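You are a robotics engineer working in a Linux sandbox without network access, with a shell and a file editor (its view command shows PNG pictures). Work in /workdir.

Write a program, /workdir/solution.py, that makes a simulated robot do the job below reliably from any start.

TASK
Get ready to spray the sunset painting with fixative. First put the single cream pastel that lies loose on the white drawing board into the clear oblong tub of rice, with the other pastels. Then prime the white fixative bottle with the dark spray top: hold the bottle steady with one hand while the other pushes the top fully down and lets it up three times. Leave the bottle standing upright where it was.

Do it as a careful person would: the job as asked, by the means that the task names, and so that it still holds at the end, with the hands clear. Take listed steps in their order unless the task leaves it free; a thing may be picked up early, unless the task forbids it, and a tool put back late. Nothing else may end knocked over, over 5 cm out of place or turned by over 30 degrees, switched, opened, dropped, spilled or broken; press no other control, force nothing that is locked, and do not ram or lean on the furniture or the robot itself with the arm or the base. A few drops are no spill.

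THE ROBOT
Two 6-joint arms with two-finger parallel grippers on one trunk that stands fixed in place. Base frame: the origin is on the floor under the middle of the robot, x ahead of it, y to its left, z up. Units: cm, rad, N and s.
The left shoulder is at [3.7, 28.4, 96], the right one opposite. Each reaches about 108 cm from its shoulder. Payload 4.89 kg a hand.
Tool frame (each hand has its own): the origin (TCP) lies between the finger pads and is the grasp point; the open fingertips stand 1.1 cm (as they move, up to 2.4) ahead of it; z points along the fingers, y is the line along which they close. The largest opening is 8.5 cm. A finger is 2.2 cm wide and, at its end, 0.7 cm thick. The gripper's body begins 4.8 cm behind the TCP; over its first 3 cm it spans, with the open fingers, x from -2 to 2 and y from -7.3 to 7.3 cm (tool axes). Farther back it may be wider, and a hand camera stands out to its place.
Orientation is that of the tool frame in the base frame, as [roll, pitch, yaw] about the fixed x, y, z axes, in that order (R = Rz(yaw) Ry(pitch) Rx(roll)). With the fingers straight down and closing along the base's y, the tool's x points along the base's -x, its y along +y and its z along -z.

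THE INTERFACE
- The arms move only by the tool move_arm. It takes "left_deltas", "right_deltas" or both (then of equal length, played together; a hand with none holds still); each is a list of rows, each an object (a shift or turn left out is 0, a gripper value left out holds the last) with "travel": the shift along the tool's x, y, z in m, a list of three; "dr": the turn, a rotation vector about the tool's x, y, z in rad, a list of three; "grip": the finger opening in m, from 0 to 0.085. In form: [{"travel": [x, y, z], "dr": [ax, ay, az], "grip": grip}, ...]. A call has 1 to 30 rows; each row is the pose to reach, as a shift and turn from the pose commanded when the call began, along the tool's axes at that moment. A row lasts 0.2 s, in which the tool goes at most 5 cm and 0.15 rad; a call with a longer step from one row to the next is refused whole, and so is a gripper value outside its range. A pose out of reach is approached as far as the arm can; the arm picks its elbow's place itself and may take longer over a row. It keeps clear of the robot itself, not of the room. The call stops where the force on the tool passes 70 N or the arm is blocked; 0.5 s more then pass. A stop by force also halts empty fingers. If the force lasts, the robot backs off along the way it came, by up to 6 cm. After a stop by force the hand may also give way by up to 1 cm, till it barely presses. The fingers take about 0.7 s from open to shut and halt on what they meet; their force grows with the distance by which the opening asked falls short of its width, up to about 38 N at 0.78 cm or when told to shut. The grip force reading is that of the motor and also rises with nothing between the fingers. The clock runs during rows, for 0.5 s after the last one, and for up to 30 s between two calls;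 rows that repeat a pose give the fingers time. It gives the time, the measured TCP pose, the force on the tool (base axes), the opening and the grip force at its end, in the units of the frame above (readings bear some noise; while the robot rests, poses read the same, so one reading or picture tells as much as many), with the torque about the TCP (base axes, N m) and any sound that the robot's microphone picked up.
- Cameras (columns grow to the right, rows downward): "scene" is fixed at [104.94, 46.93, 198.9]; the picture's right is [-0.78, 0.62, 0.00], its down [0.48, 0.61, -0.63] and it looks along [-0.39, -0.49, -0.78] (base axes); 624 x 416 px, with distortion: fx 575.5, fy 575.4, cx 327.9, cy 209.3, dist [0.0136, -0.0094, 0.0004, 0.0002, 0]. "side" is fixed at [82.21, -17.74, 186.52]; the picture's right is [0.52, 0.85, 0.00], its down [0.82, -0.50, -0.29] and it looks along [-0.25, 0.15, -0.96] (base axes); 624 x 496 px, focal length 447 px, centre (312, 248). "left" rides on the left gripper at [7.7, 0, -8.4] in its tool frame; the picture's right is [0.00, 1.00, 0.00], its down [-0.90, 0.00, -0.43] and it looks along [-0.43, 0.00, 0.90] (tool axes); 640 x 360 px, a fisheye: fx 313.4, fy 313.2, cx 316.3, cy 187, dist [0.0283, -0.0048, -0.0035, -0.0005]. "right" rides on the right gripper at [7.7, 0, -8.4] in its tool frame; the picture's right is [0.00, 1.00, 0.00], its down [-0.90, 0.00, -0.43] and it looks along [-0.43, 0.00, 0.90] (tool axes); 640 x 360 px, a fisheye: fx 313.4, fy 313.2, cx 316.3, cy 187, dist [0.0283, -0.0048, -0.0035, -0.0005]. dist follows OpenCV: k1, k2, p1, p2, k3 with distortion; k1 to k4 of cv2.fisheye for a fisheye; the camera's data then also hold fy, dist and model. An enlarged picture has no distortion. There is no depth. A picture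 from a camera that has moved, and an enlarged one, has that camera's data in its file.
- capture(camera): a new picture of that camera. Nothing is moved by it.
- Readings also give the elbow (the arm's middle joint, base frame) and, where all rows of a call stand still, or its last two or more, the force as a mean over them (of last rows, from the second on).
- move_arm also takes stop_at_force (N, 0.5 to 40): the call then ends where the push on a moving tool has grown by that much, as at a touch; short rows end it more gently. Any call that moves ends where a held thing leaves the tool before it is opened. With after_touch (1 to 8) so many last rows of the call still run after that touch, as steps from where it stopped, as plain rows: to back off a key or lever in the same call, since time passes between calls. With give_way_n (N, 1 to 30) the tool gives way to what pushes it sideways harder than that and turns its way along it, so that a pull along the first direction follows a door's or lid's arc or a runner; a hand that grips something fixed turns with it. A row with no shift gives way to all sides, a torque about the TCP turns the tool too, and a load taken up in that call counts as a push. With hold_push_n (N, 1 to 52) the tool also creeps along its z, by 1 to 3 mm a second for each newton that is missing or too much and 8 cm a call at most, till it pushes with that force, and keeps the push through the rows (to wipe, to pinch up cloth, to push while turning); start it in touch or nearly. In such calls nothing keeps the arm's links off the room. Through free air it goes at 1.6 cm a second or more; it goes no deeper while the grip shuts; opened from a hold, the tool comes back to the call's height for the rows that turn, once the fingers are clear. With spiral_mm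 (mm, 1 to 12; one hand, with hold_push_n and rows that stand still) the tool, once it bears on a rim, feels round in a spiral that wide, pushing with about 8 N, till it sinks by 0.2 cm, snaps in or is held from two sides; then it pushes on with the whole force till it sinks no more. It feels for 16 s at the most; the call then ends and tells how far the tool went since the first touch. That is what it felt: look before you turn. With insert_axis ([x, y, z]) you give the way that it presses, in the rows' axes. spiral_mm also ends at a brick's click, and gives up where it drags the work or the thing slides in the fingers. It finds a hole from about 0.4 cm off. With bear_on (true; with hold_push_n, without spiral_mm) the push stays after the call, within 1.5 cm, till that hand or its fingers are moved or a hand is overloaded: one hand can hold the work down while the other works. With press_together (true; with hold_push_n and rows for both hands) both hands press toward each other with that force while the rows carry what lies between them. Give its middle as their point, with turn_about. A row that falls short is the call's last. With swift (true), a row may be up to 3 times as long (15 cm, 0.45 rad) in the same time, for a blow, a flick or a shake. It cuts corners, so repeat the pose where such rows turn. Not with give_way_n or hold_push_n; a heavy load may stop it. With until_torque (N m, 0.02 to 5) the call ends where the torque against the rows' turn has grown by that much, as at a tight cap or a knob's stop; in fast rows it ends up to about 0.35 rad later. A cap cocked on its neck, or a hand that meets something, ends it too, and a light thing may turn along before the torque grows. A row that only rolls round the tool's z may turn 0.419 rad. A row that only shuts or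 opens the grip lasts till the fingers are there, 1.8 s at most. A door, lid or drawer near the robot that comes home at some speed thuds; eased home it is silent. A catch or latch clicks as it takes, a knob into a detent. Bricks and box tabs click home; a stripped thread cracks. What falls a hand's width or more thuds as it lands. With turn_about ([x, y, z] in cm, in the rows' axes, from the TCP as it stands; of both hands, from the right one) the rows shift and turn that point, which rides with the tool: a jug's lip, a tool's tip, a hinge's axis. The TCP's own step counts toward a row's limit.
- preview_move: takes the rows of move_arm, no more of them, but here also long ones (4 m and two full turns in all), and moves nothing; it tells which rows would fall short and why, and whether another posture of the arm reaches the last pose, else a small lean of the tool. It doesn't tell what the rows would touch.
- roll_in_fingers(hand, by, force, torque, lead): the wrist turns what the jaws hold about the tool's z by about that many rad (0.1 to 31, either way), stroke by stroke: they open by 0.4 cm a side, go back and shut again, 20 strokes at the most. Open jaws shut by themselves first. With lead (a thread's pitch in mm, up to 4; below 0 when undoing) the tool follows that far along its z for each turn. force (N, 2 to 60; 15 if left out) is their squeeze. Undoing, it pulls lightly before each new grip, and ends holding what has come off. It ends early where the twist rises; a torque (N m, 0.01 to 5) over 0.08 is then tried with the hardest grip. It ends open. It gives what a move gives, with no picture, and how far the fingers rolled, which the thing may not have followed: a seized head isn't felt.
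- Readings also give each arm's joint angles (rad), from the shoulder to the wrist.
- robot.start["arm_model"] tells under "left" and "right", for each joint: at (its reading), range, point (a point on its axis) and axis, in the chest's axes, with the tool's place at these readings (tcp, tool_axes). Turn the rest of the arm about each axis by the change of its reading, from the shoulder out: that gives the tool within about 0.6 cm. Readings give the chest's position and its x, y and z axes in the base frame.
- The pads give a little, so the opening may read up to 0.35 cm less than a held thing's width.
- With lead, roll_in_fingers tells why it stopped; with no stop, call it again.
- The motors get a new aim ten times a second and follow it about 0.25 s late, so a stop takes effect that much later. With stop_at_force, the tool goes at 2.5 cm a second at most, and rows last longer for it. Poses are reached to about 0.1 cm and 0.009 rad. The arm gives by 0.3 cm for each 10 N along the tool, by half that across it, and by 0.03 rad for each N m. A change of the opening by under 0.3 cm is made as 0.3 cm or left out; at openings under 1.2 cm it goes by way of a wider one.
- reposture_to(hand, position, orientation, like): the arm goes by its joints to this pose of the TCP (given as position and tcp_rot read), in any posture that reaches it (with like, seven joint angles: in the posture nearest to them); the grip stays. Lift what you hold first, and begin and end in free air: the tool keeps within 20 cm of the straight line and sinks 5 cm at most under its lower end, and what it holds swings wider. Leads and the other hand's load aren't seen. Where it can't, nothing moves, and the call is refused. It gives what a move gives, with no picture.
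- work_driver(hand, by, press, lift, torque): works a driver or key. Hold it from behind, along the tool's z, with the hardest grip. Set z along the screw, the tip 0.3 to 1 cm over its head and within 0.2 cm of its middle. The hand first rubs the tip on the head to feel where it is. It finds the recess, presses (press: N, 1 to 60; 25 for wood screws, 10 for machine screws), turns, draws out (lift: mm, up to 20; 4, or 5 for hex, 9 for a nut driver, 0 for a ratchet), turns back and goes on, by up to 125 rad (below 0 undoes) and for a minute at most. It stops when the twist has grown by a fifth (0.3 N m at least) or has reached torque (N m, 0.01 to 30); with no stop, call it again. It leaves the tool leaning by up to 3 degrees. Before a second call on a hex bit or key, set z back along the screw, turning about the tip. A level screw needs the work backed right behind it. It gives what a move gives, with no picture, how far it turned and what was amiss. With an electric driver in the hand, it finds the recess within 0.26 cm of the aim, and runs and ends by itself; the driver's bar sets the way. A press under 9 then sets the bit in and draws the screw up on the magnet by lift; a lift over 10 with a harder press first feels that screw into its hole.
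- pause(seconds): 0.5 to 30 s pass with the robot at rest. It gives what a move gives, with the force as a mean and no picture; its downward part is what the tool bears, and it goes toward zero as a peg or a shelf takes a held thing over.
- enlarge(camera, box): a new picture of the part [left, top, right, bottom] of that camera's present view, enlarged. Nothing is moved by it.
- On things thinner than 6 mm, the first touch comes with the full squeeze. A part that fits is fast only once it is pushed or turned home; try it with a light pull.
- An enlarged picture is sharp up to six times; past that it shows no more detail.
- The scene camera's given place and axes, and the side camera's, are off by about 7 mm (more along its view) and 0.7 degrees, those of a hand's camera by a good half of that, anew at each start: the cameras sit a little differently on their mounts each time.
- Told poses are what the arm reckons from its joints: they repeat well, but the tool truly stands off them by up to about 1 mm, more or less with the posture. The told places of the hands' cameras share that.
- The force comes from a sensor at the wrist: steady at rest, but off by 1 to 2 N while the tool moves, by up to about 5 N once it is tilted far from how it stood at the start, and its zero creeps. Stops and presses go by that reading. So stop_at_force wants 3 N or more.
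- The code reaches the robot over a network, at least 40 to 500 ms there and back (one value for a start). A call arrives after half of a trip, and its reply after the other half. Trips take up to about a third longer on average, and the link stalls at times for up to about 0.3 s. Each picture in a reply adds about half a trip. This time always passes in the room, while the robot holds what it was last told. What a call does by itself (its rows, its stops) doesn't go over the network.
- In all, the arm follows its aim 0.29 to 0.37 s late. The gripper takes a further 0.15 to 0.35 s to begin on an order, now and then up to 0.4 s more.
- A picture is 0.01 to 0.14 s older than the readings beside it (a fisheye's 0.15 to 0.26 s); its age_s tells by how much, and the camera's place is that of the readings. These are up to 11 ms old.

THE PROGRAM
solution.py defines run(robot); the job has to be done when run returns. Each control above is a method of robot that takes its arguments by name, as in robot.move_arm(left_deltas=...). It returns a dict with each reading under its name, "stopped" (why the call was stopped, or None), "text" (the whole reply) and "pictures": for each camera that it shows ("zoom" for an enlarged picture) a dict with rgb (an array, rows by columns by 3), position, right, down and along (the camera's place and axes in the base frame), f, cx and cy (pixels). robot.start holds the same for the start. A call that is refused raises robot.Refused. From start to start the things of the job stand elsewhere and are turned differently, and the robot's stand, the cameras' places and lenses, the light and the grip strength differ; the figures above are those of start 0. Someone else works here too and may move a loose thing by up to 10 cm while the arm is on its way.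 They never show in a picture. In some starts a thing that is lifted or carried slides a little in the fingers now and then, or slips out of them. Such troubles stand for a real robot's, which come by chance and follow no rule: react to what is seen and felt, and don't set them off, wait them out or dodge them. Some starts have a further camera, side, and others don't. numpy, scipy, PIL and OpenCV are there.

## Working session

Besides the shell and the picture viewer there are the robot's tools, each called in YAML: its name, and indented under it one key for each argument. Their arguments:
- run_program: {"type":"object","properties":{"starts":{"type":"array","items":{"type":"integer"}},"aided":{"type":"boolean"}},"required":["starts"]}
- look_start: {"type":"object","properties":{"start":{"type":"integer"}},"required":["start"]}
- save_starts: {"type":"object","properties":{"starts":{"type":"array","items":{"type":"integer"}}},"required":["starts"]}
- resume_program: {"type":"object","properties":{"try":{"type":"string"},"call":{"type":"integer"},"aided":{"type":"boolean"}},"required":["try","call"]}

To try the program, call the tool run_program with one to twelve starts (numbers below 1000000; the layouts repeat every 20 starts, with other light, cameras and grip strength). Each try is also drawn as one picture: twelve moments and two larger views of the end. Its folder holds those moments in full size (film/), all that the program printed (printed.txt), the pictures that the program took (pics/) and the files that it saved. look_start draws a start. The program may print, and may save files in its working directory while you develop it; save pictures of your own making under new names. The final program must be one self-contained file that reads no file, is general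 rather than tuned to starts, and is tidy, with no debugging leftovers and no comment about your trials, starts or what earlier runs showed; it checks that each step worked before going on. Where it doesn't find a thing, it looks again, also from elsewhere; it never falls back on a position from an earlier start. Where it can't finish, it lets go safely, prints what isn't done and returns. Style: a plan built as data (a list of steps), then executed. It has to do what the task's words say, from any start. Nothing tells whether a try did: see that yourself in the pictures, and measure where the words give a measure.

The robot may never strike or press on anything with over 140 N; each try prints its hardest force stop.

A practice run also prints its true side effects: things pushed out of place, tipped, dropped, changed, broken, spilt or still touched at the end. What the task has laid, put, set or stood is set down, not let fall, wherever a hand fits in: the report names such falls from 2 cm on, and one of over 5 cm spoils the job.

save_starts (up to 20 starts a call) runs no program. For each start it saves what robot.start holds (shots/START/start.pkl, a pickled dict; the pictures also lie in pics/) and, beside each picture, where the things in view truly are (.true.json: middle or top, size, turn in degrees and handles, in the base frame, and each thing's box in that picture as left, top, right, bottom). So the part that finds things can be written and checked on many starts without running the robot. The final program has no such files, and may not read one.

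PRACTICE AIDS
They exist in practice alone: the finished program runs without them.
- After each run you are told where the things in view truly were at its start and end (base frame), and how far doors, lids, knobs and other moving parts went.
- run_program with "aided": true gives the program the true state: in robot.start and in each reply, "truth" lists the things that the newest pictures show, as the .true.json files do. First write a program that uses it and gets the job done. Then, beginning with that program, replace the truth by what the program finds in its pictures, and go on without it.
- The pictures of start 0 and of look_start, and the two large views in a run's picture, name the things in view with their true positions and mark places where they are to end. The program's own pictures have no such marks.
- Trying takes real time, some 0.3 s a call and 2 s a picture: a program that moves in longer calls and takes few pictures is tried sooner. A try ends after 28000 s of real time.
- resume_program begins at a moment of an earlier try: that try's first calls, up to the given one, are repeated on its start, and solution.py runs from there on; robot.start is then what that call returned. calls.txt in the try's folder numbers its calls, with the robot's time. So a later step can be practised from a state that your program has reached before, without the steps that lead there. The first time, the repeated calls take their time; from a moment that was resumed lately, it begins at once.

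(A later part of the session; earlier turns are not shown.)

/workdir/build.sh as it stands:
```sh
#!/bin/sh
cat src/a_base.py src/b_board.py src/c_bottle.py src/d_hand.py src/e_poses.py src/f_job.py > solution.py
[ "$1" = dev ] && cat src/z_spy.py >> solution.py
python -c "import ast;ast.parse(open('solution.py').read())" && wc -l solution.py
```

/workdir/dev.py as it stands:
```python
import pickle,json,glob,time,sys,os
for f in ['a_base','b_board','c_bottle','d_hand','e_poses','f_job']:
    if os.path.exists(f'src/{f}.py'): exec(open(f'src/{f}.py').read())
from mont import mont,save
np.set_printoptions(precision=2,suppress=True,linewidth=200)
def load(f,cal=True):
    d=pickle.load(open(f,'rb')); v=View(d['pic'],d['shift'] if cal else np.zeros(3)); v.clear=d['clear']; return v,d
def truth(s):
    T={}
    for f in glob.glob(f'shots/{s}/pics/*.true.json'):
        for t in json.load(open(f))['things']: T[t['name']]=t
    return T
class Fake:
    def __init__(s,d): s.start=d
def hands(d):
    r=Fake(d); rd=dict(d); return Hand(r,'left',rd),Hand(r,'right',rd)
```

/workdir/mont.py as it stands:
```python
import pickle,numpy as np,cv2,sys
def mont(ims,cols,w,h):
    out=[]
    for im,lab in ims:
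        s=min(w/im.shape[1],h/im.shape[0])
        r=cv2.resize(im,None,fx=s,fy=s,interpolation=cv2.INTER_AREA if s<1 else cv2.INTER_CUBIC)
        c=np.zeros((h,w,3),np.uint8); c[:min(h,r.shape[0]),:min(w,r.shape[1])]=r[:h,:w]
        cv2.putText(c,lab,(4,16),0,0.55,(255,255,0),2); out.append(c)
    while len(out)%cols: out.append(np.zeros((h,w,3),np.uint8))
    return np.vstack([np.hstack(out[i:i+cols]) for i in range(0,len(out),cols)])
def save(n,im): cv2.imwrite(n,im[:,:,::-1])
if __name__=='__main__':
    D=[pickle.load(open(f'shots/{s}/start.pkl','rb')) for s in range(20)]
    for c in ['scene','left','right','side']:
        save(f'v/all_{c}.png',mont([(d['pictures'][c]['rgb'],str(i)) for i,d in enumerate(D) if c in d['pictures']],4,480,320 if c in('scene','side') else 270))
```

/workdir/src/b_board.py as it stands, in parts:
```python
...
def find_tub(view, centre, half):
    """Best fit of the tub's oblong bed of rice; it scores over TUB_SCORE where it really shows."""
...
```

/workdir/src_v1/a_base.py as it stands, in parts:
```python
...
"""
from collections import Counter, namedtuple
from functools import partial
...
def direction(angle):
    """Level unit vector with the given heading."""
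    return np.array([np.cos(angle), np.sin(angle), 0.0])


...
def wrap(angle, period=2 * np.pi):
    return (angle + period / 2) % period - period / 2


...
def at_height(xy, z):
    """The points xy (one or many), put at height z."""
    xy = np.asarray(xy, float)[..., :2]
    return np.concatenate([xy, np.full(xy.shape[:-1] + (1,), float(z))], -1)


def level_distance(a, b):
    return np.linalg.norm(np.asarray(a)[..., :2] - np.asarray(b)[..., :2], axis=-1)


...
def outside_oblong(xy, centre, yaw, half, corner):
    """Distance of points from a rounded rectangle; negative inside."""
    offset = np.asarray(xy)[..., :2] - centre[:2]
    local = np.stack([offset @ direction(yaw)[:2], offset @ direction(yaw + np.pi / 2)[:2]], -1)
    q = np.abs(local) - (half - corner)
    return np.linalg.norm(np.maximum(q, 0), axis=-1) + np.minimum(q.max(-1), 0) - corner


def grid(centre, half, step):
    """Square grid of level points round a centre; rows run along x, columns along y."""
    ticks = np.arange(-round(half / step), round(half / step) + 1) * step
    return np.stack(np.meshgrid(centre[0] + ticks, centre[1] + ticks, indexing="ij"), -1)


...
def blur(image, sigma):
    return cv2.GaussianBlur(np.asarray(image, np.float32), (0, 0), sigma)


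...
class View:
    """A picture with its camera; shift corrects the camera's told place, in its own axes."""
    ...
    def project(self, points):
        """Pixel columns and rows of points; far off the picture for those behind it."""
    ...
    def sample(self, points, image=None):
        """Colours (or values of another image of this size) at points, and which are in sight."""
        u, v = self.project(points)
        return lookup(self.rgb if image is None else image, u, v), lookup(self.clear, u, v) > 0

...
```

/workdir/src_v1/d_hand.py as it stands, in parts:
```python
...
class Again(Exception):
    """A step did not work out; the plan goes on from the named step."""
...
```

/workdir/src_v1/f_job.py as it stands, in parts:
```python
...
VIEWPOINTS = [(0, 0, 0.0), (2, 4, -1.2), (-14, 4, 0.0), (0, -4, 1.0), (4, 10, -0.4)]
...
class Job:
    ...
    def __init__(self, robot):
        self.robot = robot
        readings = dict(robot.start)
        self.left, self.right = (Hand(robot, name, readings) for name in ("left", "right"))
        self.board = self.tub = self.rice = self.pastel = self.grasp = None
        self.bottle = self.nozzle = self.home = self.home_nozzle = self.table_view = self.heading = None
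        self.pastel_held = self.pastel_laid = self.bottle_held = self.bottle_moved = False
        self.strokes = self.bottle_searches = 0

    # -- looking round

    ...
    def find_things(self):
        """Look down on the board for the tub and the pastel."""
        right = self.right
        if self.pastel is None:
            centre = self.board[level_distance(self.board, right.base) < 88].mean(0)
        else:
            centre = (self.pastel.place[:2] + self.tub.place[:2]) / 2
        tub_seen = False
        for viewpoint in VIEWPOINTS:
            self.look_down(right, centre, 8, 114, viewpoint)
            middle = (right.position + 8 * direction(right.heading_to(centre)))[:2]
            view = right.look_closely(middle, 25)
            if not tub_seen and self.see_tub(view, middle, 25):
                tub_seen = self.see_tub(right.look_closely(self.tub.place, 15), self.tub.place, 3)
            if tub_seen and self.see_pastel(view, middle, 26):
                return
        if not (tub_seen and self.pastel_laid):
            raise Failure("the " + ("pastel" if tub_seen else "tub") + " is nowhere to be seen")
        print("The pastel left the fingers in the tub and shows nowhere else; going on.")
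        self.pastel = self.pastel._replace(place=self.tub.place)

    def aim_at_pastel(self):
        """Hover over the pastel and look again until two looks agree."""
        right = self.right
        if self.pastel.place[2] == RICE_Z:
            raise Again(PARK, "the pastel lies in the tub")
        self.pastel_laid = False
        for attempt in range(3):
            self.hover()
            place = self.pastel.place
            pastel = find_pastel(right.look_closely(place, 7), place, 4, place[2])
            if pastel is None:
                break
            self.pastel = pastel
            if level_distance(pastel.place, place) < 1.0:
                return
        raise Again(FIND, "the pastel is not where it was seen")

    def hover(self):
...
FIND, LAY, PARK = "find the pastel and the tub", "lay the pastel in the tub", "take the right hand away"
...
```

```bash
cd /workdir && cat > t11.py <<'E'
exec(open('dev.py').read())
from PIL import Image
S=pickle.load(open('set.pkl','rb'))
R=[]
for s in S:
    if s['c'][2]>81.2: continue
    v=View(s['pic'],s['shift']); plane=at_height(grid(s['c'],4,.1),s['c'][2]); rgb=v.sample(plane)[0]
    ins=outside_oblong(plane,s['c'],np.radians(s['yaw']),np.array([1.55,.6]),.45)
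    R.append((s['dist'],np.percentile(rgb[(ins>.8)&(ins<2)].max(-1),75),np.percentile(rgb[ins<-.25].max(-1),75),s['f']))
for nm,k in(('near',lambda r:r[0]<26),('far',lambda r:r[0]>=26)):
    r=[x for x in R if k(x)]; a=np.array([x[1:3] for x in r]); print(nm,len(r)); print(np.percentile(a,[0,25,50,75,90,95,100],axis=0).T)
    for x in sorted(r,key=lambda x:-x[1])[:8]: print('   ',np.array(x[:3]),x[3])
E
python t11.py; python - <<'E'
import pickle,numpy as np,sys
sys.path.insert(0,'/workdir')
from mont import mont,save
S=pickle.load(open('/workdir/set.pkl','rb'))
save('/workdir/v/low.png',mont([(s['pic']['rgb'],s['f'][5:]) for s in S if '005_start28' in s['f']],4,480,480))
E
```

```text
near 62
[[137.22 181.13 205.61 215.24 229.98 235.2  255.  ]
 [127.23 152.26 170.11 181.82 196.03 205.22 227.77]]
    [ 19.51 255.   227.77] runs/015_start101/pics/009_zoom
    [ 19.74 255.   218.88] runs/015_start101/pics/015_zoom
    [ 19.54 254.84 212.62] runs/015_start101/pics/021_zoom
    [ 19.77 235.26 171.99] runs/013_start62/v007r.pkl
    [ 19.01 234.04 197.02] runs/005_start21/v015r.pkl
    [ 18.91 231.   196.5 ] runs/014_start81/v007r.pkl
    [ 19.6  230.09 182.21] runs/012_start46/v007r.pkl
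    [ 19.32 229.   156.03] runs/013_start70/v007r.pkl
far 77
[[143.4  175.97 183.08 195.39 204.   212.41 249.53]
 [117.16 140.4  158.19 173.05 180.92 181.88 222.54]]
    [ 45.79 249.53 222.54] runs/006_start34/v004r.pkl
    [ 45.21 239.12 205.86] runs/014_start80/v009r.pkl
    [ 42.75 222.69 179.45] runs/013_start70/v004r.pkl
    [ 42.53 217.51 180.83] runs/015_start101/pics/005_zoom
    [ 42.81 211.14 170.33] runs/013_start70/v005r.pkl
    [ 47.67 207.35 179.64] runs/006_start42/v004r.pkl
    [ 42.09 204.89 187.61] runs/014_start81/v005r.pkl
    [ 46.1  204.06 181.42] runs/006_start33/v004r.pkl
```

View /workdir/v/low.png

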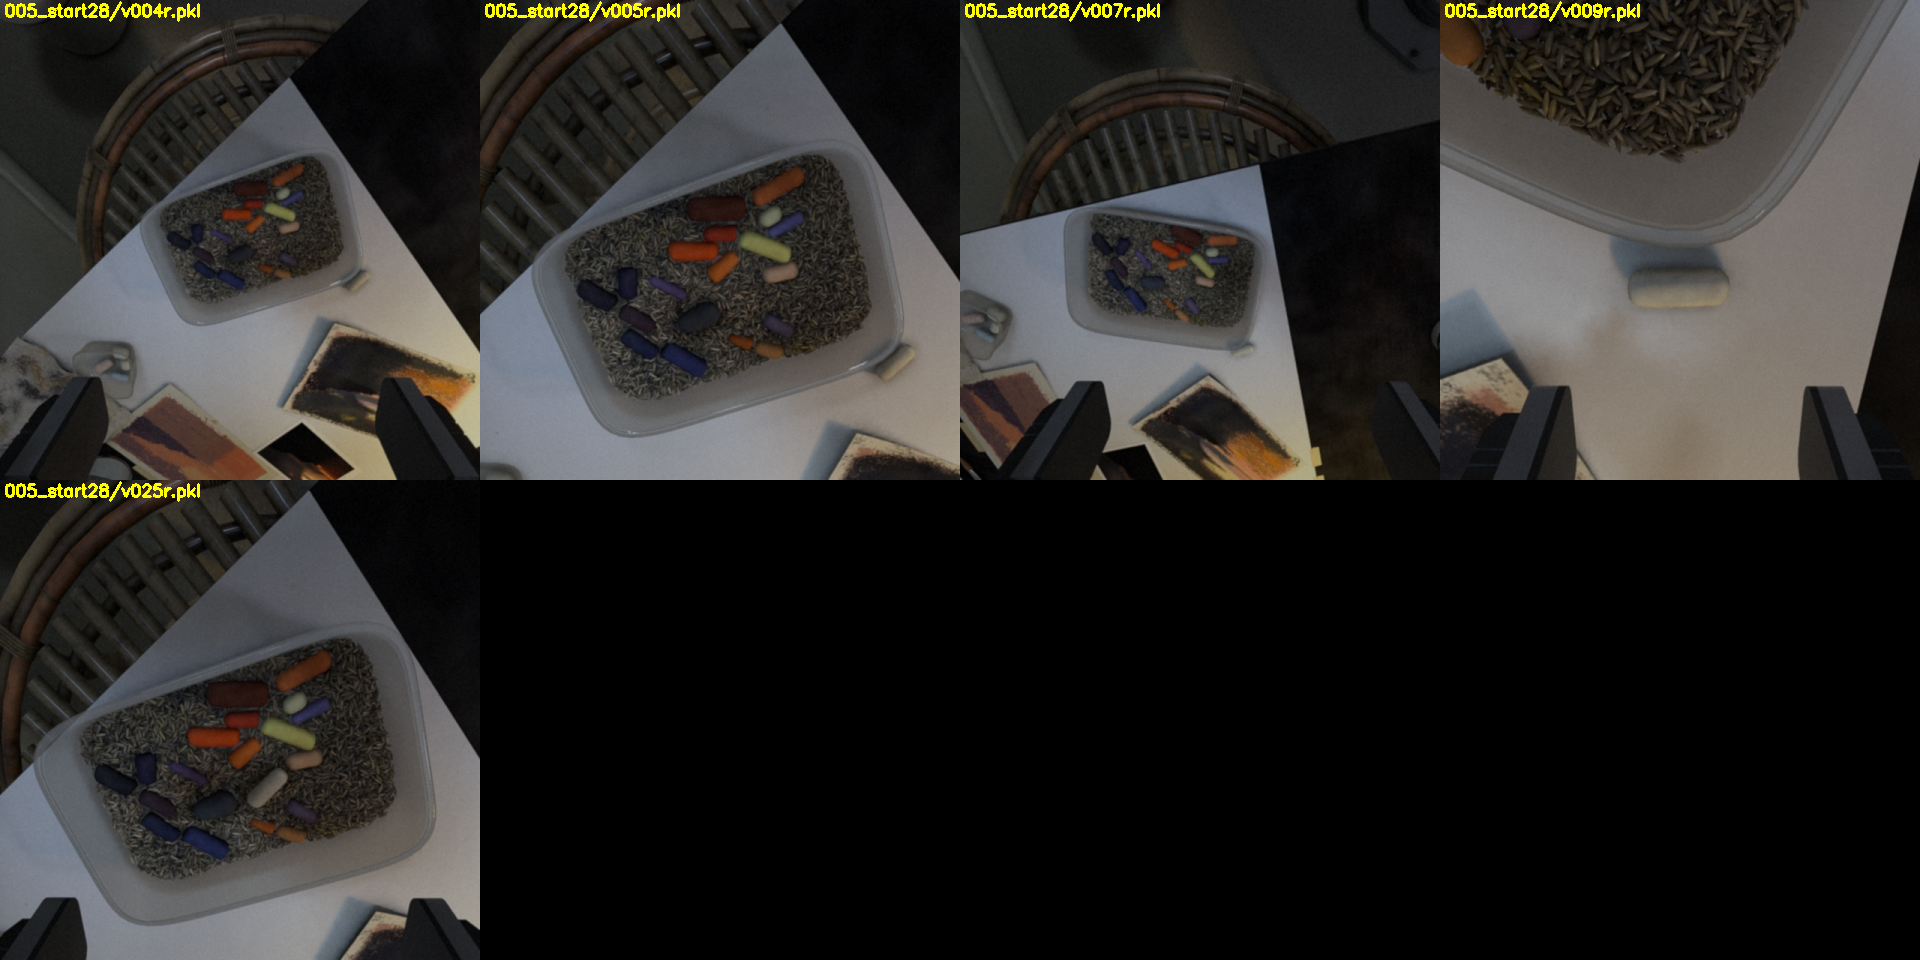

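```bash
cd /workdir && python - <<'E'
p='src/f_job.py'; s=open(p).read()
def rep(a,b):
    global s
    assert s.count(a)==1,a
    s=s.replace(a,b)
rep("self.board = self.tub = self.rice = self.pastel = self.grasp = None\n","self.board = self.tub = self.rice = self.pastel = self.unconfirmed = self.grasp = None\n")
rep("        self.strokes = self.bottle_searches = 0\n","        self.strokes = self.bottle_searches = 0\n        self.viewpoints = deque(VIEWPOINTS)\n")
rep("""        tub_seen = False
        for viewpoint in VIEWPOINTS:""","""        tub_seen = False
        for viewpoint in self.viewpoints:""")
rep('''"""Hover over the pastel and look again until two looks agree."""''','''"""Hover over the pastel and look again until two looks from different places agree."""''')
rep("""        raise Again(FIND, "the pastel is not where it was seen")
""","""        if self.unconfirmed is None or level_distance(self.pastel.place, self.unconfirmed) > 0.7:
            self.unconfirmed = self.pastel.place
            self.viewpoints.rotate(-1)
            raise Again(FIND, "the pastel does not show where it was seen")
""")
open(p,'w').write(s)
p='src/a_base.py'; s=open(p).read()
rep("import Counter, namedtuple","import Counter, deque, namedtuple")
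open(p,'w').write(s)
E
cat src/z_fault.py; python - <<'E'
import re,glob,numpy as np
np.set_printoptions(precision=2,suppress=True,linewidth=200)
D={}
for f in glob.glob('/workdir/runs/01[23]*/log.txt')+glob.glob('/workdir/runs/006*/log.txt'):
    step=''
    for l in open(f):
        if l.startswith('##'): step=l[3:].strip()
        m=re.match(r'\s+(find_\w+) .*\((-?[\d.]+)\)',l)
        if m: D.setdefault((m[1],step),[]).append((float(m[2]),f.split('/')[3]))
for k,v in sorted(D.items()):
    a=np.array([x[0] for x in v]); print(k,len(a),np.percentile(a,[0,5,25,50,100]),min(v)[1])
E
```

```text
# ---- development only: injected faults
FAULTS = {78.0: 'pastel', 78.8: 'tub', 65.6: 'dropboard', 71.2: 'droptub', 77.9: 'bottle', 72.4: 'bottlelate', 75.2: 'pastellate', 80.5: 'bottleslip', 70.4: 'tubfar', 71.9: 'dropboard', 78.4: 'bottlefar'}
_done = set()
def _fault(kind):
    if FAULTS.get(round(_spy.truth['cream pastel']['centre'][0], 1) if 'x0' not in _spy.__dict__ else _spy.x0) is None and 'x0' not in _spy.__dict__: return False
    if 'x0' not in _spy.__dict__: _spy.x0 = round(_spy.truth['cream pastel']['centre'][0], 1)
    if FAULTS.get(_spy.x0) == kind and kind not in _done:
        _done.add(kind); _w('>>> FAULT', kind); print('FAULT', kind); return True
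    return False
def _shift_tub(job, d):
    job.tub = job.tub._replace(place=job.tub.place + d); job.rice = job.rice._replace(plane=job.rice.plane + d)
def _before(step):
    def g(job):
        if step.name == 'aim at the pastel' and _fault('pastel'): job.pastel = job.pastel._replace(place=job.pastel.place + (-6, 6, 0))
        if step.name == 'pick up the pastel' and _fault('pastellate'): job.pastel = job.pastel._replace(place=job.pastel.place + (-3, 4, 0))
        if step.name == LAY and _fault('tub'): _shift_tub(job, np.array([2., 3, 0]))
        if step.name == LAY and _fault('tubfar'): _shift_tub(job, np.array([4., 8, 0]))
        if step.name == LAY and _fault('dropboard'): job.right.grip(2.0); job.right.grip(0.95)
        if step.name == BRING and _fault('bottle'): job.bottle = job.bottle + (6, -7, 0)
        if step.name == BRING and _fault('bottlefar'): job.bottle = job.bottle + (9, 3, 0)
        step.action(job)
    return Step(step.name, g)
PLAN = [_before(s) for s in PLAN]
_sam = same_as_mapped
_spd = Job.set_pastel_down
def _spd2(job, pinch):
    if _fault('droptub'): job.right.grip(2.0); job.right.grip(0.95)
    return _spd(job, pinch)
Job.set_pastel_down = _spd2
_sb = Job.see_bottle
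def _sb2(job):
    _sb(job)
    if level_distance(job.left.position, job.bottle) > 14 and _fault('bottlelate'): job.bottle = job.bottle + (-3, 7, 0)
Job.see_bottle = _sb2
_mv = Hand.move
def _mv2(hand, position, axes=None, holding=None, **k):
    if hand.name == 'left' and holding and level_distance(position, hand.position) > 5 and _fault('bottleslip'):
        _mv(hand, (position + hand.position) / 2, axes, holding, **k); hand.grip(6.2); hand.grip(4.6)
    return _mv(hand, position, axes, holding, **k)
Hand.move = _mv2
('find_bottle', 'aim at the spray top') 26 [0.29 0.29 0.32 0.34 0.52] 006_start34
('find_bottle', 'find the bottle') 33 [0.49 0.52 0.58 0.62 0.73] 013_start62
('find_bottle', 'hold the bottle where both hands reach it') 258 [0.45 0.52 0.65 0.68 0.83] 006_start32
('find_bottle', 'point the nozzle away from the board') 20 [0.64 0.64 0.64 0.65 0.69] 012_start46
('find_bottle', 'see that the bottle stands upright') 52 [0.52 0.52 0.58 0.66 0.74] 006_start36
('find_bottle', 'stand the bottle where it was') 36 [0.58 0.59 0.65 0.67 0.72] 006_start38
('find_bottle', 'survey the table') 120 [0.22 0.26 0.51 0.63 0.81] 006_start36
('find_bottle', 'turn the bottle as it was') 18 [0.62 0.62 0.64 0.65 0.68] 013_start67
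('find_nozzle', 'hold the bottle where both hands reach it') 90 [0.34 0.41 0.55 0.68 0.95] 012_start45
('find_nozzle', 'point the nozzle away from the board') 10 [0.   0.   0.1  0.68 0.88] 012_start36
('find_nozzle', 'see that the bottle stands upright') 17 [0.82 0.85 0.89 0.91 0.96] 012_start31
('find_nozzle', 'stand the bottle where it was') 12 [0.38 0.46 0.61 0.65 0.84] 012_start45
('find_nozzle', 'turn the bottle as it was') 9 [0.   0.   0.58 0.65 0.92] 012_start46
('find_pastel', 'aim at the pastel') 30 [0.73 0.73 0.78 0.83 0.92] 006_start33
('find_pastel', 'find the pastel and the tub') 30 [0.66 0.72 0.84 0.86 0.92] 013_start68
('find_pastel', 'see that the pastel lies in the tub') 26 [0.67 0.69 0.72 0.75 0.8 ] 006_start39
('find_tub', 'find the pastel and the tub') 62 [0.61 0.63 0.68 0.72 0.81] 013_start60
('find_tub', 'lay the pastel in the tub') 45 [0.26 0.26 0.45 0.5  0.8 ] 006_start33
```

```bash
cd /workdir && cat > t12.py <<'E'
import sys,pickle,numpy as np,cv2
cv2.setNumThreads(1)
for f in ['a_base','b_board']: exec(open(f'src/{f}.py').read())
S=[s for s in pickle.load(open('set.pkl','rb')) if s['dist']>35 and s['tub']]
np.set_printoptions(precision=2,suppress=True,linewidth=200)
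for mode in sys.argv[1].split(','):
    R=[]; rng=np.random.default_rng(1)
    for s in S:
        rgb=s['pic']['rgb'].astype(np.float32); v=View(s['pic'],s['shift']); k=s['pic']['f']/313*0.75
        if mode=='blur': rgb=blur(rgb,.5*k)
        if mode=='noise': rgb=rgb+blur(cv2.resize(rng.normal(0,3,(int(rgb.shape[0]/k),int(rgb.shape[1]/k),3)),rgb.shape[1::-1],interpolation=cv2.INTER_CUBIC),.3)
        if mode=='dark': rgb=rgb*.7
        if mode=='bright': rgb=rgb*1.3
        v=View(dict(s['pic'],rgb=np.clip(rgb,0,255).round()),s['shift']); v.clear=s['clear'].copy()
        c=np.array(s['tub']['centre'])
        if mode=='false':
            u,w=v.project(np.array([at_height(c,81)+12*direction(a) for a in np.arange(16)*np.pi/8]))
            cv2.fillConvexPoly(v.clear,cv2.convexHull(np.stack([u,w],-1).astype(np.int32)),0)
        r=find_tub(v,c,25 if mode=='false' else 3)
        R.append((r.score,level_distance(r.place,c),abs(np.degrees(wrap(r.yaw-np.radians(s['tub']['yaw']),np.pi)))))
    R=np.array(R,float)
    print(mode,len(R),'under',(R[:,0]<.55).sum(),'score',np.percentile(R[:,0],[0,5,25,50,95,100]),'err',np.percentile(R[:,1],[50,95,100]),'yaw',np.percentile(R[:,2],[50,95,100]),S[np.argmin(R[:,0])]['f'],flush=True)
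E
(python t12.py false,bright > o_a.txt 2>&1 &) ; python t12.py plain,blur,noise,dark > o_b.txt 2>&1; sleep 45; cat o_a.txt o_b.txt
```

```text
false 81 under 79 score [0.17 0.23 0.32 0.4  0.47 0.57] err [24.53 35.7  37.22] yaw [38. 83. 90.] runs/014_start84/v022r.pkl
bright 81 under 0 score [0.59 0.62 0.66 0.73 0.81 0.83] err [0.4  0.63 0.85] yaw [1. 2. 2.] runs/015_start105/pics/033_zoom
plain 81 under 0 score [0.59 0.62 0.66 0.73 0.81 0.83] err [0.4  0.72 0.85] yaw [1. 2. 2.] runs/015_start105/pics/033_zoom
blur 81 under 0 score [0.57 0.63 0.67 0.74 0.81 0.82] err [0.4  0.85 1.  ] yaw [1. 2. 3.] runs/013_start60/v004r.pkl
noise 81 under 0 score [0.59 0.62 0.66 0.73 0.81 0.83] err [0.4  0.72 0.85] yaw [1. 2. 3.] runs/015_start105/pics/033_zoom
dark 81 under 0 score [0.6  0.63 0.66 0.73 0.8  0.82] err [0.4  0.72 0.85] yaw [1. 2. 2.] runs/013_start60/v004r.pkl
```

```bash
cd /workdir && ./build.sh dev && cat >> solution.py <<'E'

_fp = find_pastel
def find_pastel(view, centre, half, ground, allowed=None):
    return None if half == 4 else _fp(view, centre, half, ground, allowed)
E
```

```text
1300 solution.py
```

run_program:
  starts: [101,105,108,44]
  aided: true

```text
start 101: the program ran to its end; ended at 126 s after 81 calls; force stops 0; side effects: none; picture: runs/016_start101/film.png
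truly, at the start (base frame, cm): cream pastel middle [71.9, -18.6, 80.7], turned -96.0 degrees; rice tub middle [82.5, -27.8, 82.8], turned -41.0 degrees; fixative bottle middle [70.1, 13.1, 89.0], turned -139.0 degrees; fixative pump middle [70.1, 13.1, 99.6], slid to -0.0 (shut 0.0, open 0.6)
truly, at the end (base frame, cm): cream pastel middle [82.4, -25.9, 81.6], turned -111.0 degrees; rice tub middle [82.5, -27.8, 82.8], turned -41.0 degrees; fixative bottle middle [70.1, 13.1, 89.0], turned -138.0 degrees; fixative pump middle [70.1, 13.1, 99.6], slid to -0.0 (shut 0.0, open 0.6)
truly, parts that move: fixative pump slides from 0 (shut) to 6 (open) mm: -0 at the start, -0 to 6 on the way, -0 at the end
Because the pastel does not show where it was seen, next: find the pastel and the tub.
Done: the pastel lies in the tub, and the primed bottle stands where it was.

start 105: the program ran to its end; ended at 165 s after 100 calls; force stops 0; side effects: none; picture: runs/016_start105/film.png
truly, at the start (base frame, cm): cream pastel middle [66.8, -11.8, 80.7], turned 3.0 degrees; rice tub middle [80.7, -17.5, 82.8], turned 39.0 degrees; fixative bottle middle [80.0, 28.5, 89.0], turned 76.0 degrees; fixative pump middle [80.0, 28.5, 99.6], slid to -0.0 (shut 0.0, open 0.6)
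truly, at the end (base frame, cm): cream pastel middle [74.7, -20.3, 81.7], turned 32.0 degrees; rice tub middle [80.7, -17.5, 82.8], turned 39.0 degrees; fixative bottle middle [79.9, 28.4, 89.0], turned 78.0 degrees; fixative pump middle [79.9, 28.4, 99.6], slid to -0.0 (shut 0.0, open 0.6)
truly, parts that move: fixative pump slides from 0 (shut) to 6 (open) mm: -0 at the start, -0 to 6 on the way, -0 at the end
Because the pastel does not show where it was seen, next: find the pastel and the tub.
Done: the pastel lies in the tub, and the primed bottle stands where it was.

start 108: the program ran to its end; ended at 135 s after 78 calls; force stops 0; side effects: none; picture: runs/016_start108/film.png
truly, at the start (base frame, cm): cream pastel middle [84.5, -9.2, 80.7], turned 140.0 degrees; rice tub middle [79.8, -22.4, 82.8], turned -67.0 degrees; fixative bottle middle [67.5, 12.8, 89.0], turned 26.0 degrees; fixative pump middle [67.5, 12.8, 99.6], slid to -0.0 (shut 0.0, open 0.6)
truly, at the end (base frame, cm): cream pastel middle [78.5, -15.9, 81.7], turned -157.0 degrees; rice tub middle [79.8, -22.4, 82.8], turned -67.0 degrees; fixative bottle middle [67.5, 12.9, 89.0], turned 27.0 degrees; fixative pump middle [67.5, 12.9, 99.6], slid to -0.0 (shut 0.0, open 0.6)
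truly, parts that move: fixative pump slides from 0 (shut) to 6 (open) mm: -0 at the start, -0 to 6 on the way, -0 at the end
Because the pastel does not show where it was seen, next: find the pastel and the tub.
Done: the pastel lies in the tub, and the primed bottle stands where it was.

start 44: the program ran to its end; ended at 155 s after 94 calls; force stops 0; side effects: none; picture: runs/016_start44/film.png
truly, at the start (base frame, cm): cream pastel middle [71.2, -15.8, 80.7], turned 127.0 degrees; rice tub middle [81.5, -26.0, 82.8], turned 49.0 degrees; fixative bottle middle [80.5, 20.0, 89.0], turned -93.0 degrees; fixative pump middle [80.5, 20.0, 99.6], slid to -0.0 (shut 0.0, open 0.6)
truly, at the end (base frame, cm): cream pastel middle [76.2, -31.6, 81.7], turned 56.0 degrees; rice tub middle [81.5, -26.0, 82.8], turned 49.0 degrees; fixative bottle middle [80.6, 20.1, 89.0], turned -90.0 degrees; fixative pump middle [80.6, 20.1, 99.6], slid to -0.0 (shut 0.0, open 0.6)
truly, parts that move: fixative pump slides from 0 (shut) to 6 (open) mm: -0 at the start, -0 to 6 on the way, -0 at the end
Because the pastel does not show where it was seen, next: find the pastel and the tub.
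Done: the pastel lies in the tub, and the primed bottle stands where it was.
```

```bash
cd /workdir && ./build.sh && grep -c "development\|_fp\|Spy" solution.py; awk 'length>110' solution.py | wc -l; md5sum solution.py
```

```text
1249 solution.py
0
0
ea498384a5a81b0de4e4c55498db72b2  solution.py
```

run_program:
  starts: [112,113,114,115,116,117,118,119,4121,70328,250065,913342]

```text
start 112: the program ran to its end; ended at 141 s after 71 calls; force stops 0; side effects: none; picture: runs/017_start112/film.png
truly, at the start (base frame, cm): cream pastel middle [72.4, -7.3, 80.7], turned -96.0 degrees; rice tub middle [85.8, -21.5, 82.8], turned -147.0 degrees; fixative bottle middle [72.2, 14.7, 89.0], turned -96.0 degrees; fixative pump middle [72.2, 14.7, 99.6], slid to -0.0 (shut 0.0, open 0.6)
truly, at the end (base frame, cm): cream pastel middle [91.3, -20.6, 81.6], turned -44.0 degrees; rice tub middle [85.8, -21.5, 82.8], turned -147.0 degrees; fixative bottle middle [72.2, 14.7, 89.0], turned -95.0 degrees; fixative pump middle [72.2, 14.7, 99.6], slid to -0.0 (shut 0.0, open 0.6)
truly, parts that move: fixative pump slides from 0 (shut) to 6 (open) mm: -0 at the start, -0 to 6 on the way, -0 at the end
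Done: the pastel lies in the tub, and the primed bottle stands where it was.

start 113: the program ran to its end; ended at 176 s after 108 calls; force stops 0; side effects: none; picture: runs/017_start113/film.png
truly, at the start (base frame, cm): cream pastel middle [80.5, -7.2, 80.7], turned -58.0 degrees; rice tub middle [88.5, -20.3, 82.8], turned -47.0 degrees; fixative bottle middle [83.7, 27.9, 89.0], turned -169.0 degrees; fixative pump middle [83.7, 27.9, 99.6], slid to -0.0 (shut 0.0, open 0.6)
truly, at the end (base frame, cm): cream pastel middle [84.3, -14.6, 81.7], turned -50.0 degrees; rice tub middle [88.5, -20.3, 82.8], turned -47.0 degrees; fixative bottle middle [83.7, 27.8, 89.0], turned -176.0 degrees; fixative pump middle [83.7, 27.8, 99.6], slid to -0.0 (shut 0.0, open 0.6)
truly, parts that move: fixative pump slides from 0 (shut) to 6 (open) mm: -0 at the start, -0 to 6 on the way, -0 at the end
Done: the pastel lies in the tub, and the primed bottle stands where it was.

start 114: the program ran to its end; ended at 153 s after 89 calls; force stops 0; side effects: none; picture: runs/017_start114/film.png
truly, at the start (base frame, cm): cream pastel middle [77.8, -3.5, 80.7], turned 14.0 degrees; rice tub middle [85.7, -14.5, 82.8], turned -147.0 degrees; fixative bottle middle [94.3, 34.4, 89.0], turned -92.0 degrees; fixative pump middle [94.3, 34.4, 99.6], slid to -0.0 (shut 0.0, open 0.6)
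truly, at the end (base frame, cm): cream pastel middle [87.4, -14.6, 81.8], turned 47.0 degrees; rice tub middle [85.7, -14.5, 82.8], turned -147.0 degrees; fixative bottle middle [94.6, 34.2, 89.0], turned -94.0 degrees; fixative pump middle [94.6, 34.2, 99.6], slid to -0.0 (shut 0.0, open 0.6)
truly, parts that move: fixative pump slides from 0 (shut) to 6 (open) mm: -0 at the start, -0 to 6 on the way, -0 at the end
Done: the pastel lies in the tub, and the primed bottle stands where it was.

start 115: the program ran to its end; ended at 177 s after 98 calls; force stops 0; side effects: none; picture: runs/017_start115/film.png
truly, at the start (base frame, cm): cream pastel middle [75.4, -11.8, 80.7], turned -118.0 degrees; rice tub middle [83.4, -22.8, 82.8], turned 39.0 degrees; fixative bottle middle [86.4, 29.4, 89.0], turned 0.0 degrees; fixative pump middle [86.4, 29.4, 99.6], slid to -0.0 (shut 0.0, open 0.6)
truly, at the end (base frame, cm): cream pastel middle [77.5, -26.1, 81.6], turned -145.0 degrees; rice tub middle [83.4, -22.8, 82.8], turned 40.0 degrees; fixative bottle middle [86.6, 29.6, 89.0], turned -1.0 degrees; fixative pump middle [86.6, 29.6, 99.6], slid to -0.0 (shut 0.0, open 0.6)
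truly, parts that move: fixative pump slides from 0 (shut) to 6 (open) mm: -0 at the start, -0 to 6 on the way, -0 at the end
Because the pastel slipped out of the fingers, next: find the pastel and the tub.
Done: the pastel lies in the tub, and the primed bottle stands where it was.

start 116: the program ran to its end; ended at 208 s after 112 calls; force stops 0; side effects: none; picture: runs/017_start116/film.png
truly, at the start (base frame, cm): cream pastel middle [70.4, -15.5, 80.7], turned -120.0 degrees; rice tub middle [84.3, -24.4, 82.8], turned -139.0 degrees; fixative bottle middle [92.1, 36.9, 89.0], turned 125.0 degrees; fixative pump middle [92.1, 36.9, 99.6], slid to -0.0 (shut 0.0, open 0.6)
truly, at the end (base frame, cm): cream pastel middle [90.4, -19.7, 81.6], turned -135.0 degrees; rice tub middle [84.3, -24.4, 82.8], turned -139.0 degrees; fixative bottle middle [91.9, 37.0, 89.0], turned 127.0 degrees; fixative pump middle [91.9, 37.0, 99.6], slid to -0.0 (shut 0.0, open 0.6)
truly, parts that move: fixative pump slides from 0 (shut) to 6 (open) mm: -0 at the start, -0 to 6 on the way, -0 at the end
Done: the pastel lies in the tub, and the primed bottle stands where it was.

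start 117: the program ran to its end; ended at 127 s after 83 calls; force stops 0; side effects: none; picture: runs/017_start117/film.png
truly, at the start (base frame, cm): cream pastel middle [75.0, -10.8, 80.7], turned -115.0 degrees; rice tub middle [85.7, -21.5, 82.8], turned -147.0 degrees; fixative bottle middle [67.1, 19.6, 89.0], turned 74.0 degrees; fixative pump middle [67.1, 19.6, 99.6], slid to -0.0 (shut 0.0, open 0.6)
truly, at the end (base frame, cm): cream pastel middle [92.0, -16.9, 81.7], turned -149.0 degrees; rice tub middle [85.7, -21.5, 82.8], turned -147.0 degrees; fixative bottle middle [67.1, 19.7, 89.0], turned 73.0 degrees; fixative pump middle [67.1, 19.7, 99.6], slid to -0.0 (shut 0.0, open 0.6)
truly, parts that move: fixative pump slides from 0 (shut) to 6 (open) mm: -0 at the start, -0 to 6 on the way, -0 at the end
Because the pastel does not show in the tub, next: find the pastel and the tub.
Because the pastel lies in the tub, next: take the right hand away.
Done: the pastel lies in the tub, and the primed bottle stands where it was.

start 118: the program ran to its end; ended at 163 s after 93 calls; force stops 0; side effects: none; picture: runs/017_start118/film.png
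truly, at the start (base frame, cm): cream pastel middle [71.1, -11.0, 80.7], turned 31.0 degrees; rice tub middle [89.3, -10.9, 82.8], turned -147.0 degrees; fixative bottle middle [77.1, 39.0, 89.0], turned 50.0 degrees; fixative pump middle [77.1, 39.0, 99.6], slid to -0.0 (shut 0.0, open 0.6)
truly, at the end (base frame, cm): cream pastel middle [83.8, -9.5, 81.6], turned -57.0 degrees; rice tub middle [89.3, -10.9, 82.8], turned -147.0 degrees; fixative bottle middle [76.6, 38.9, 89.0], turned 57.0 degrees; fixative pump middle [76.6, 38.9, 99.6], slid to -0.0 (shut 0.0, open 0.6)
truly, parts that move: fixative pump slides from 0 (shut) to 6 (open) mm: -0 at the start, -0 to 6 on the way, -0 at the end
Done: the pastel lies in the tub, and the primed bottle stands where it was.

start 119: the program ran to its end; ended at 148 s after 90 calls; force stops 0; side effects: none; picture: runs/017_start119/film.png
truly, at the start (base frame, cm): cream pastel middle [65.2, -10.0, 80.7], turned -91.0 degrees; rice tub middle [82.2, -18.0, 82.8], turned -147.0 degrees; fixative bottle middle [75.0, 36.1, 89.0], turned 79.0 degrees; fixative pump middle [75.0, 36.1, 99.6], slid to -0.0 (shut 0.0, open 0.6)
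truly, at the end (base frame, cm): cream pastel middle [88.8, -14.4, 81.7], turned -141.0 degrees; rice tub middle [82.2, -18.0, 82.8], turned -147.0 degrees; fixative bottle middle [75.0, 36.1, 89.0], turned 79.0 degrees; fixative pump middle [75.0, 36.1, 99.6], slid to -0.0 (shut 0.0, open 0.6)
truly, parts that move: fixative pump slides from 0 (shut) to 6 (open) mm: -0 at the start, -0 to 6 on the way, -0 at the end
Done: the pastel lies in the tub, and the primed bottle stands where it was.

start 4121: the program ran to its end; ended at 182 s after 101 calls; force stops 0; side effects: pastel cream was dropped, not set down; cream pastel was let fall 7 cm into its place; picture: runs/017_start4121/film.png
truly, at the start (base frame, cm): cream pastel middle [71.9, -18.6, 80.7], turned -96.0 degrees; rice tub middle [82.5, -27.8, 82.8], turned -41.0 degrees; fixative bottle middle [70.1, 13.1, 89.0], turned -139.0 degrees; fixative pump middle [70.1, 13.1, 99.6], slid to -0.0 (shut 0.0, open 0.6)
truly, at the end (base frame, cm): cream pastel middle [77.0, -28.7, 81.8], turned -129.0 degrees; rice tub middle [82.5, -27.8, 82.8], turned -41.0 degrees; fixative bottle middle [70.1, 13.1, 89.0], turned -139.0 degrees; fixative pump middle [70.1, 13.1, 99.6], slid to -0.0 (shut 0.0, open 0.6)
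truly, parts that move: fixative pump slides from 0 (shut) to 6 (open) mm: -0 at the start, -0 to 6 on the way, -0 at the end
Because the fingers did not shut on the pastel, next: find the pastel and the tub.
Because the pastel slipped out of the fingers, next: find the pastel and the tub.
Because the pastel slipped out of the fingers, next: find the pastel and the tub.
Because the pastel lies in the tub, next: take the right hand away.
Done: the pastel lies in the tub, and the primed bottle stands where it was.

start 70328: the program ran to its end; ended at 144 s after 73 calls; force stops 0; side effects: none; picture: runs/017_start70328/film.png
truly, at the start (base frame, cm): cream pastel middle [84.5, -9.2, 80.7], turned 140.0 degrees; rice tub middle [79.8, -22.4, 82.8], turned -67.0 degrees; fixative bottle middle [67.5, 12.8, 89.0], turned 26.0 degrees; fixative pump middle [67.5, 12.8, 99.6], slid to -0.0 (shut 0.0, open 0.6)
truly, at the end (base frame, cm): cream pastel middle [77.7, -15.6, 81.7], turned -165.0 degrees; rice tub middle [79.8, -22.4, 82.8], turned -67.0 degrees; fixative bottle middle [67.5, 12.8, 89.0], turned 27.0 degrees; fixative pump middle [67.5, 12.8, 99.6], slid to -0.0 (shut 0.0, open 0.6)
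truly, parts that move: fixative pump slides from 0 (shut) to 6 (open) mm: -0 at the start, -0 to 6 on the way, -0 at the end
Done: the pastel lies in the tub, and the primed bottle stands where it was.

start 250065: the program ran to its end; ended at 164 s after 96 calls; force stops 0; side effects: none; picture: runs/017_start250065/film.png
truly, at the start (base frame, cm): cream pastel middle [66.8, -11.8, 80.7], turned 3.0 degrees; rice tub middle [80.7, -17.5, 82.8], turned 39.0 degrees; fixative bottle middle [80.0, 28.5, 89.0], turned 76.0 degrees; fixative pump middle [80.0, 28.5, 99.6], slid to -0.0 (shut 0.0, open 0.6)
truly, at the end (base frame, cm): cream pastel middle [74.5, -20.5, 81.6], turned 35.0 degrees; rice tub middle [80.7, -17.5, 82.8], turned 39.0 degrees; fixative bottle middle [80.0, 28.6, 89.0], turned 76.0 degrees; fixative pump middle [80.0, 28.6, 99.6], slid to -0.0 (shut 0.0, open 0.6)
truly, parts that move: fixative pump slides from 0 (shut) to 6 (open) mm: -0 at the start, -0 to 6 on the way, -0 at the end
Done: the pastel lies in the tub, and the primed bottle stands where it was.

start 913342: the program ran to its end; ended at 154 s after 89 calls; force stops 0; side effects: none; picture: runs/017_start913342/film.png
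truly, at the start (base frame, cm): cream pastel middle [78.8, -0.2, 80.7], turned 160.0 degrees; rice tub middle [85.3, -18.5, 82.8], turned -146.0 degrees; fixative bottle middle [91.1, 27.2, 89.0], turned 64.0 degrees; fixative pump middle [91.1, 27.2, 99.6], slid to -0.0 (shut 0.0, open 0.6)
truly, at the end (base frame, cm): cream pastel middle [87.5, -18.9, 81.7], turned 145.0 degrees; rice tub middle [85.3, -18.5, 82.8], turned -146.0 degrees; fixative bottle middle [91.0, 27.2, 89.0], turned 61.0 degrees; fixative pump middle [91.0, 27.2, 99.6], slid to -0.0 (shut 0.0, open 0.6)
truly, parts that move: fixative pump slides from 0 (shut) to 6 (open) mm: -0 at the start, -0 to 6 on the way, -0 at the end
Done: the pastel lies in the tub, and the primed bottle stands where it was.
```

View /workdir/runs/017_start4121/film.png

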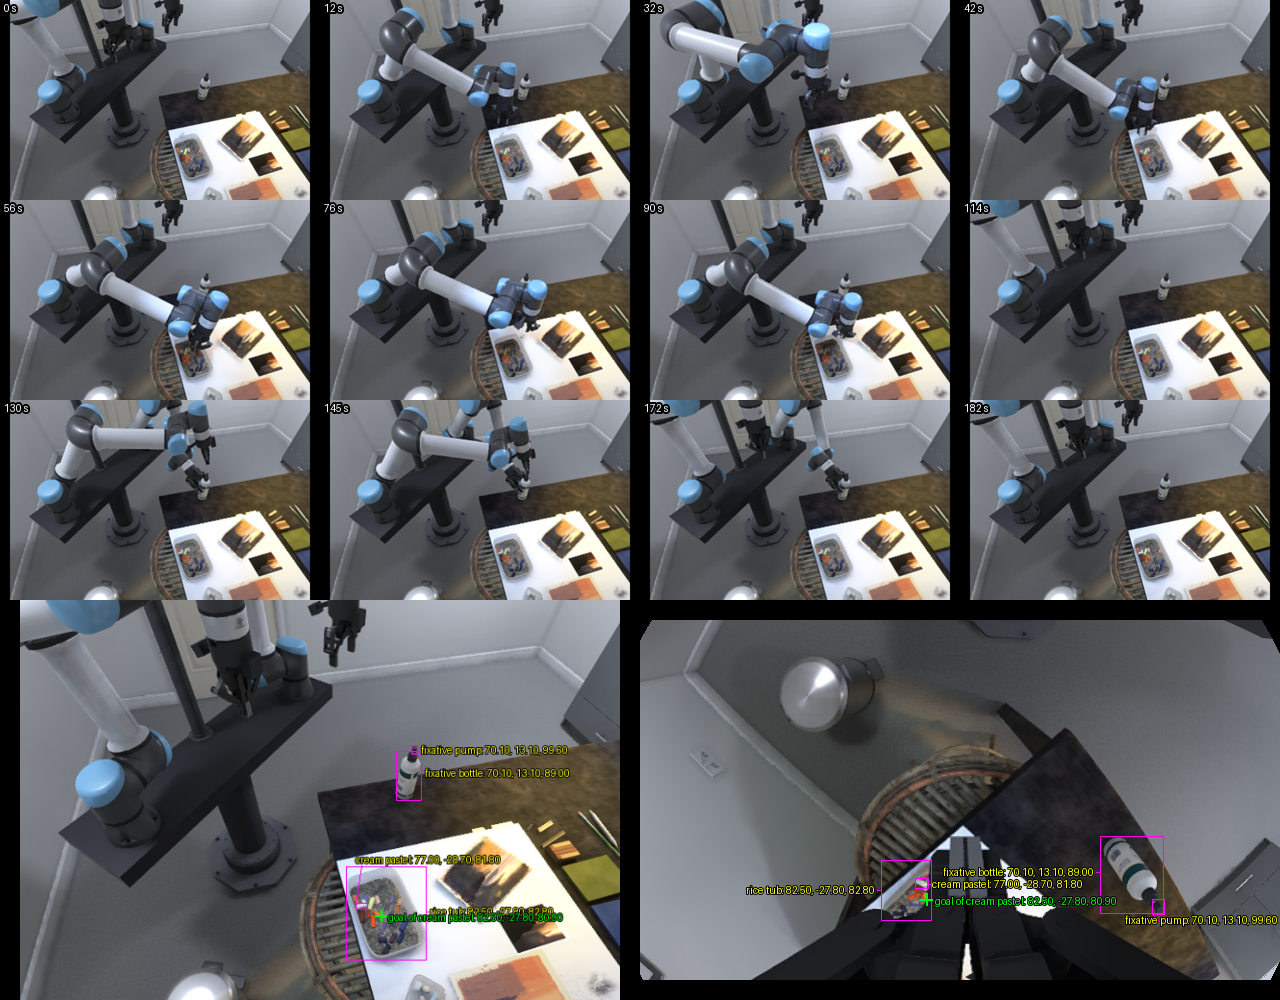

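```bash
cd /workdir && head -62 runs/017_start4121/calls.txt | tr '\n' ';'; echo; ls runs/017_start4121/pics/*.png | xargs -n1 basename | tr '\n' ' '; echo; head -40 runs/017_start115/calls.txt | tr '\n' ';'; ls runs/017_start115/pics/*.png | xargs -n1 basename | tr '\n' ' '; python - <<'E'
import cv2,numpy as np,glob
from mont import mont,save
L=sorted(glob.glob('runs/017_start4121/pics/*zoom.png'))
save('v/drop.png',mont([(cv2.imread(f)[:,:,::-1],f[-12:-9]) for f in L],5,384,384))
L=sorted(glob.glob('runs/017_start115/pics/*zoom.png'))
save('v/drop2.png',mont([(cv2.imread(f)[:,:,::-1],f[-12:-9]) for f in L],5,384,384))
E
```

```text
1 3.7 s move_arm;2 3.7 s capture;3 6.2 s move_arm;4 6.2 s enlarge;5 6.9 s enlarge;6 11.8 s move_arm;7 11.9 s enlarge;8 13.1 s move_arm;9 16.6 s move_arm;10 18.6 s move_arm;11 19.6 s move_arm;12 25.5 s move_arm;13 27.0 s move_arm;14 28.7 s move_arm;15 31.6 s move_arm;16 31.6 s enlarge;17 32.3 s enlarge;18 37.0 s move_arm;19 37.0 s enlarge;20 38.6 s move_arm;21 42.1 s move_arm;22 44.1 s move_arm;23 45.0 s move_arm;24 51.0 s move_arm;25 52.5 s move_arm;26 55.0 s move_arm;27 55.1 s enlarge;28 56.1 s move_arm;29 59.4 s move_arm;30 63.1 s move_arm;31 64.8 s move_arm;32 68.7 s move_arm;33 68.8 s enlarge;34 69.4 s enlarge;35 75.8 s move_arm;36 75.8 s enlarge;37 77.1 s move_arm;38 80.6 s move_arm;39 82.7 s move_arm;40 83.7 s move_arm;41 89.6 s move_arm;42 91.1 s move_arm;43 93.5 s move_arm;44 93.6 s enlarge;45 94.6 s move_arm;46 95.7 s move_arm;47 98.7 s move_arm;48 98.8 s enlarge;49 99.5 s enlarge;50 107.6 s move_arm;51 107.6 s enlarge;52 110.1 s move_arm;53 113.6 s move_arm;54 115.1 s move_arm;55 115.2 s capture;56 117.9 s move_arm;57 120.0 s move_arm;58 120.1 s capture;59 122.3 s move_arm;60 122.3 s capture;61 124.3 s move_arm;62 124.3 s capture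;
000_left.png 000_right.png 000_scene.png 000_side.png 002_right.png 005_zoom.png 006_zoom.png 009_zoom.png 021_zoom.png 022_zoom.png 025_zoom.png 035_zoom.png 044_zoom.png 045_zoom.png 048_zoom.png 058_zoom.png 063_zoom.png 064_zoom.png 067_zoom.png 072_left.png 076_left.png 078_left.png 080_left.png 084_right.png 122_left.png 
1 3.8 s move_arm;2 4.0 s capture;3 6.7 s move_arm;4 6.9 s enlarge;5 7.9 s enlarge;6 12.7 s move_arm;7 12.9 s enlarge;8 14.4 s move_arm;9 18.1 s move_arm;10 20.4 s move_arm;11 21.5 s move_arm;12 27.5 s move_arm;13 29.2 s move_arm;14 30.5 s move_arm;15 33.1 s move_arm;16 33.4 s enlarge;17 34.3 s enlarge;18 39.3 s move_arm;19 39.5 s enlarge;20 41.0 s move_arm;21 44.6 s move_arm;22 46.8 s move_arm;23 47.9 s move_arm;24 49.5 s move_arm;25 51.2 s move_arm;26 54.4 s move_arm;27 54.6 s enlarge;28 55.9 s move_arm;29 59.4 s move_arm;30 63.5 s move_arm;31 65.1 s move_arm;32 67.0 s move_arm;33 68.3 s move_arm;34 70.1 s move_arm;35 70.4 s enlarge;36 72.0 s move_arm;37 75.6 s move_arm;38 78.7 s move_arm;39 79.0 s capture;40 82.0 s move_arm;000_left.png 000_right.png 000_scene.png 000_side.png 002_right.png 005_zoom.png 006_zoom.png 009_zoom.png 021_zoom.png 022_zoom.png 025_zoom.png 035_zoom.png 046_zoom.png 051_left.png 055_left.png 057_left.png 060_left.png 069_left.png 072_left.png 076_right.png 118_left.png 120_left.png 
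```

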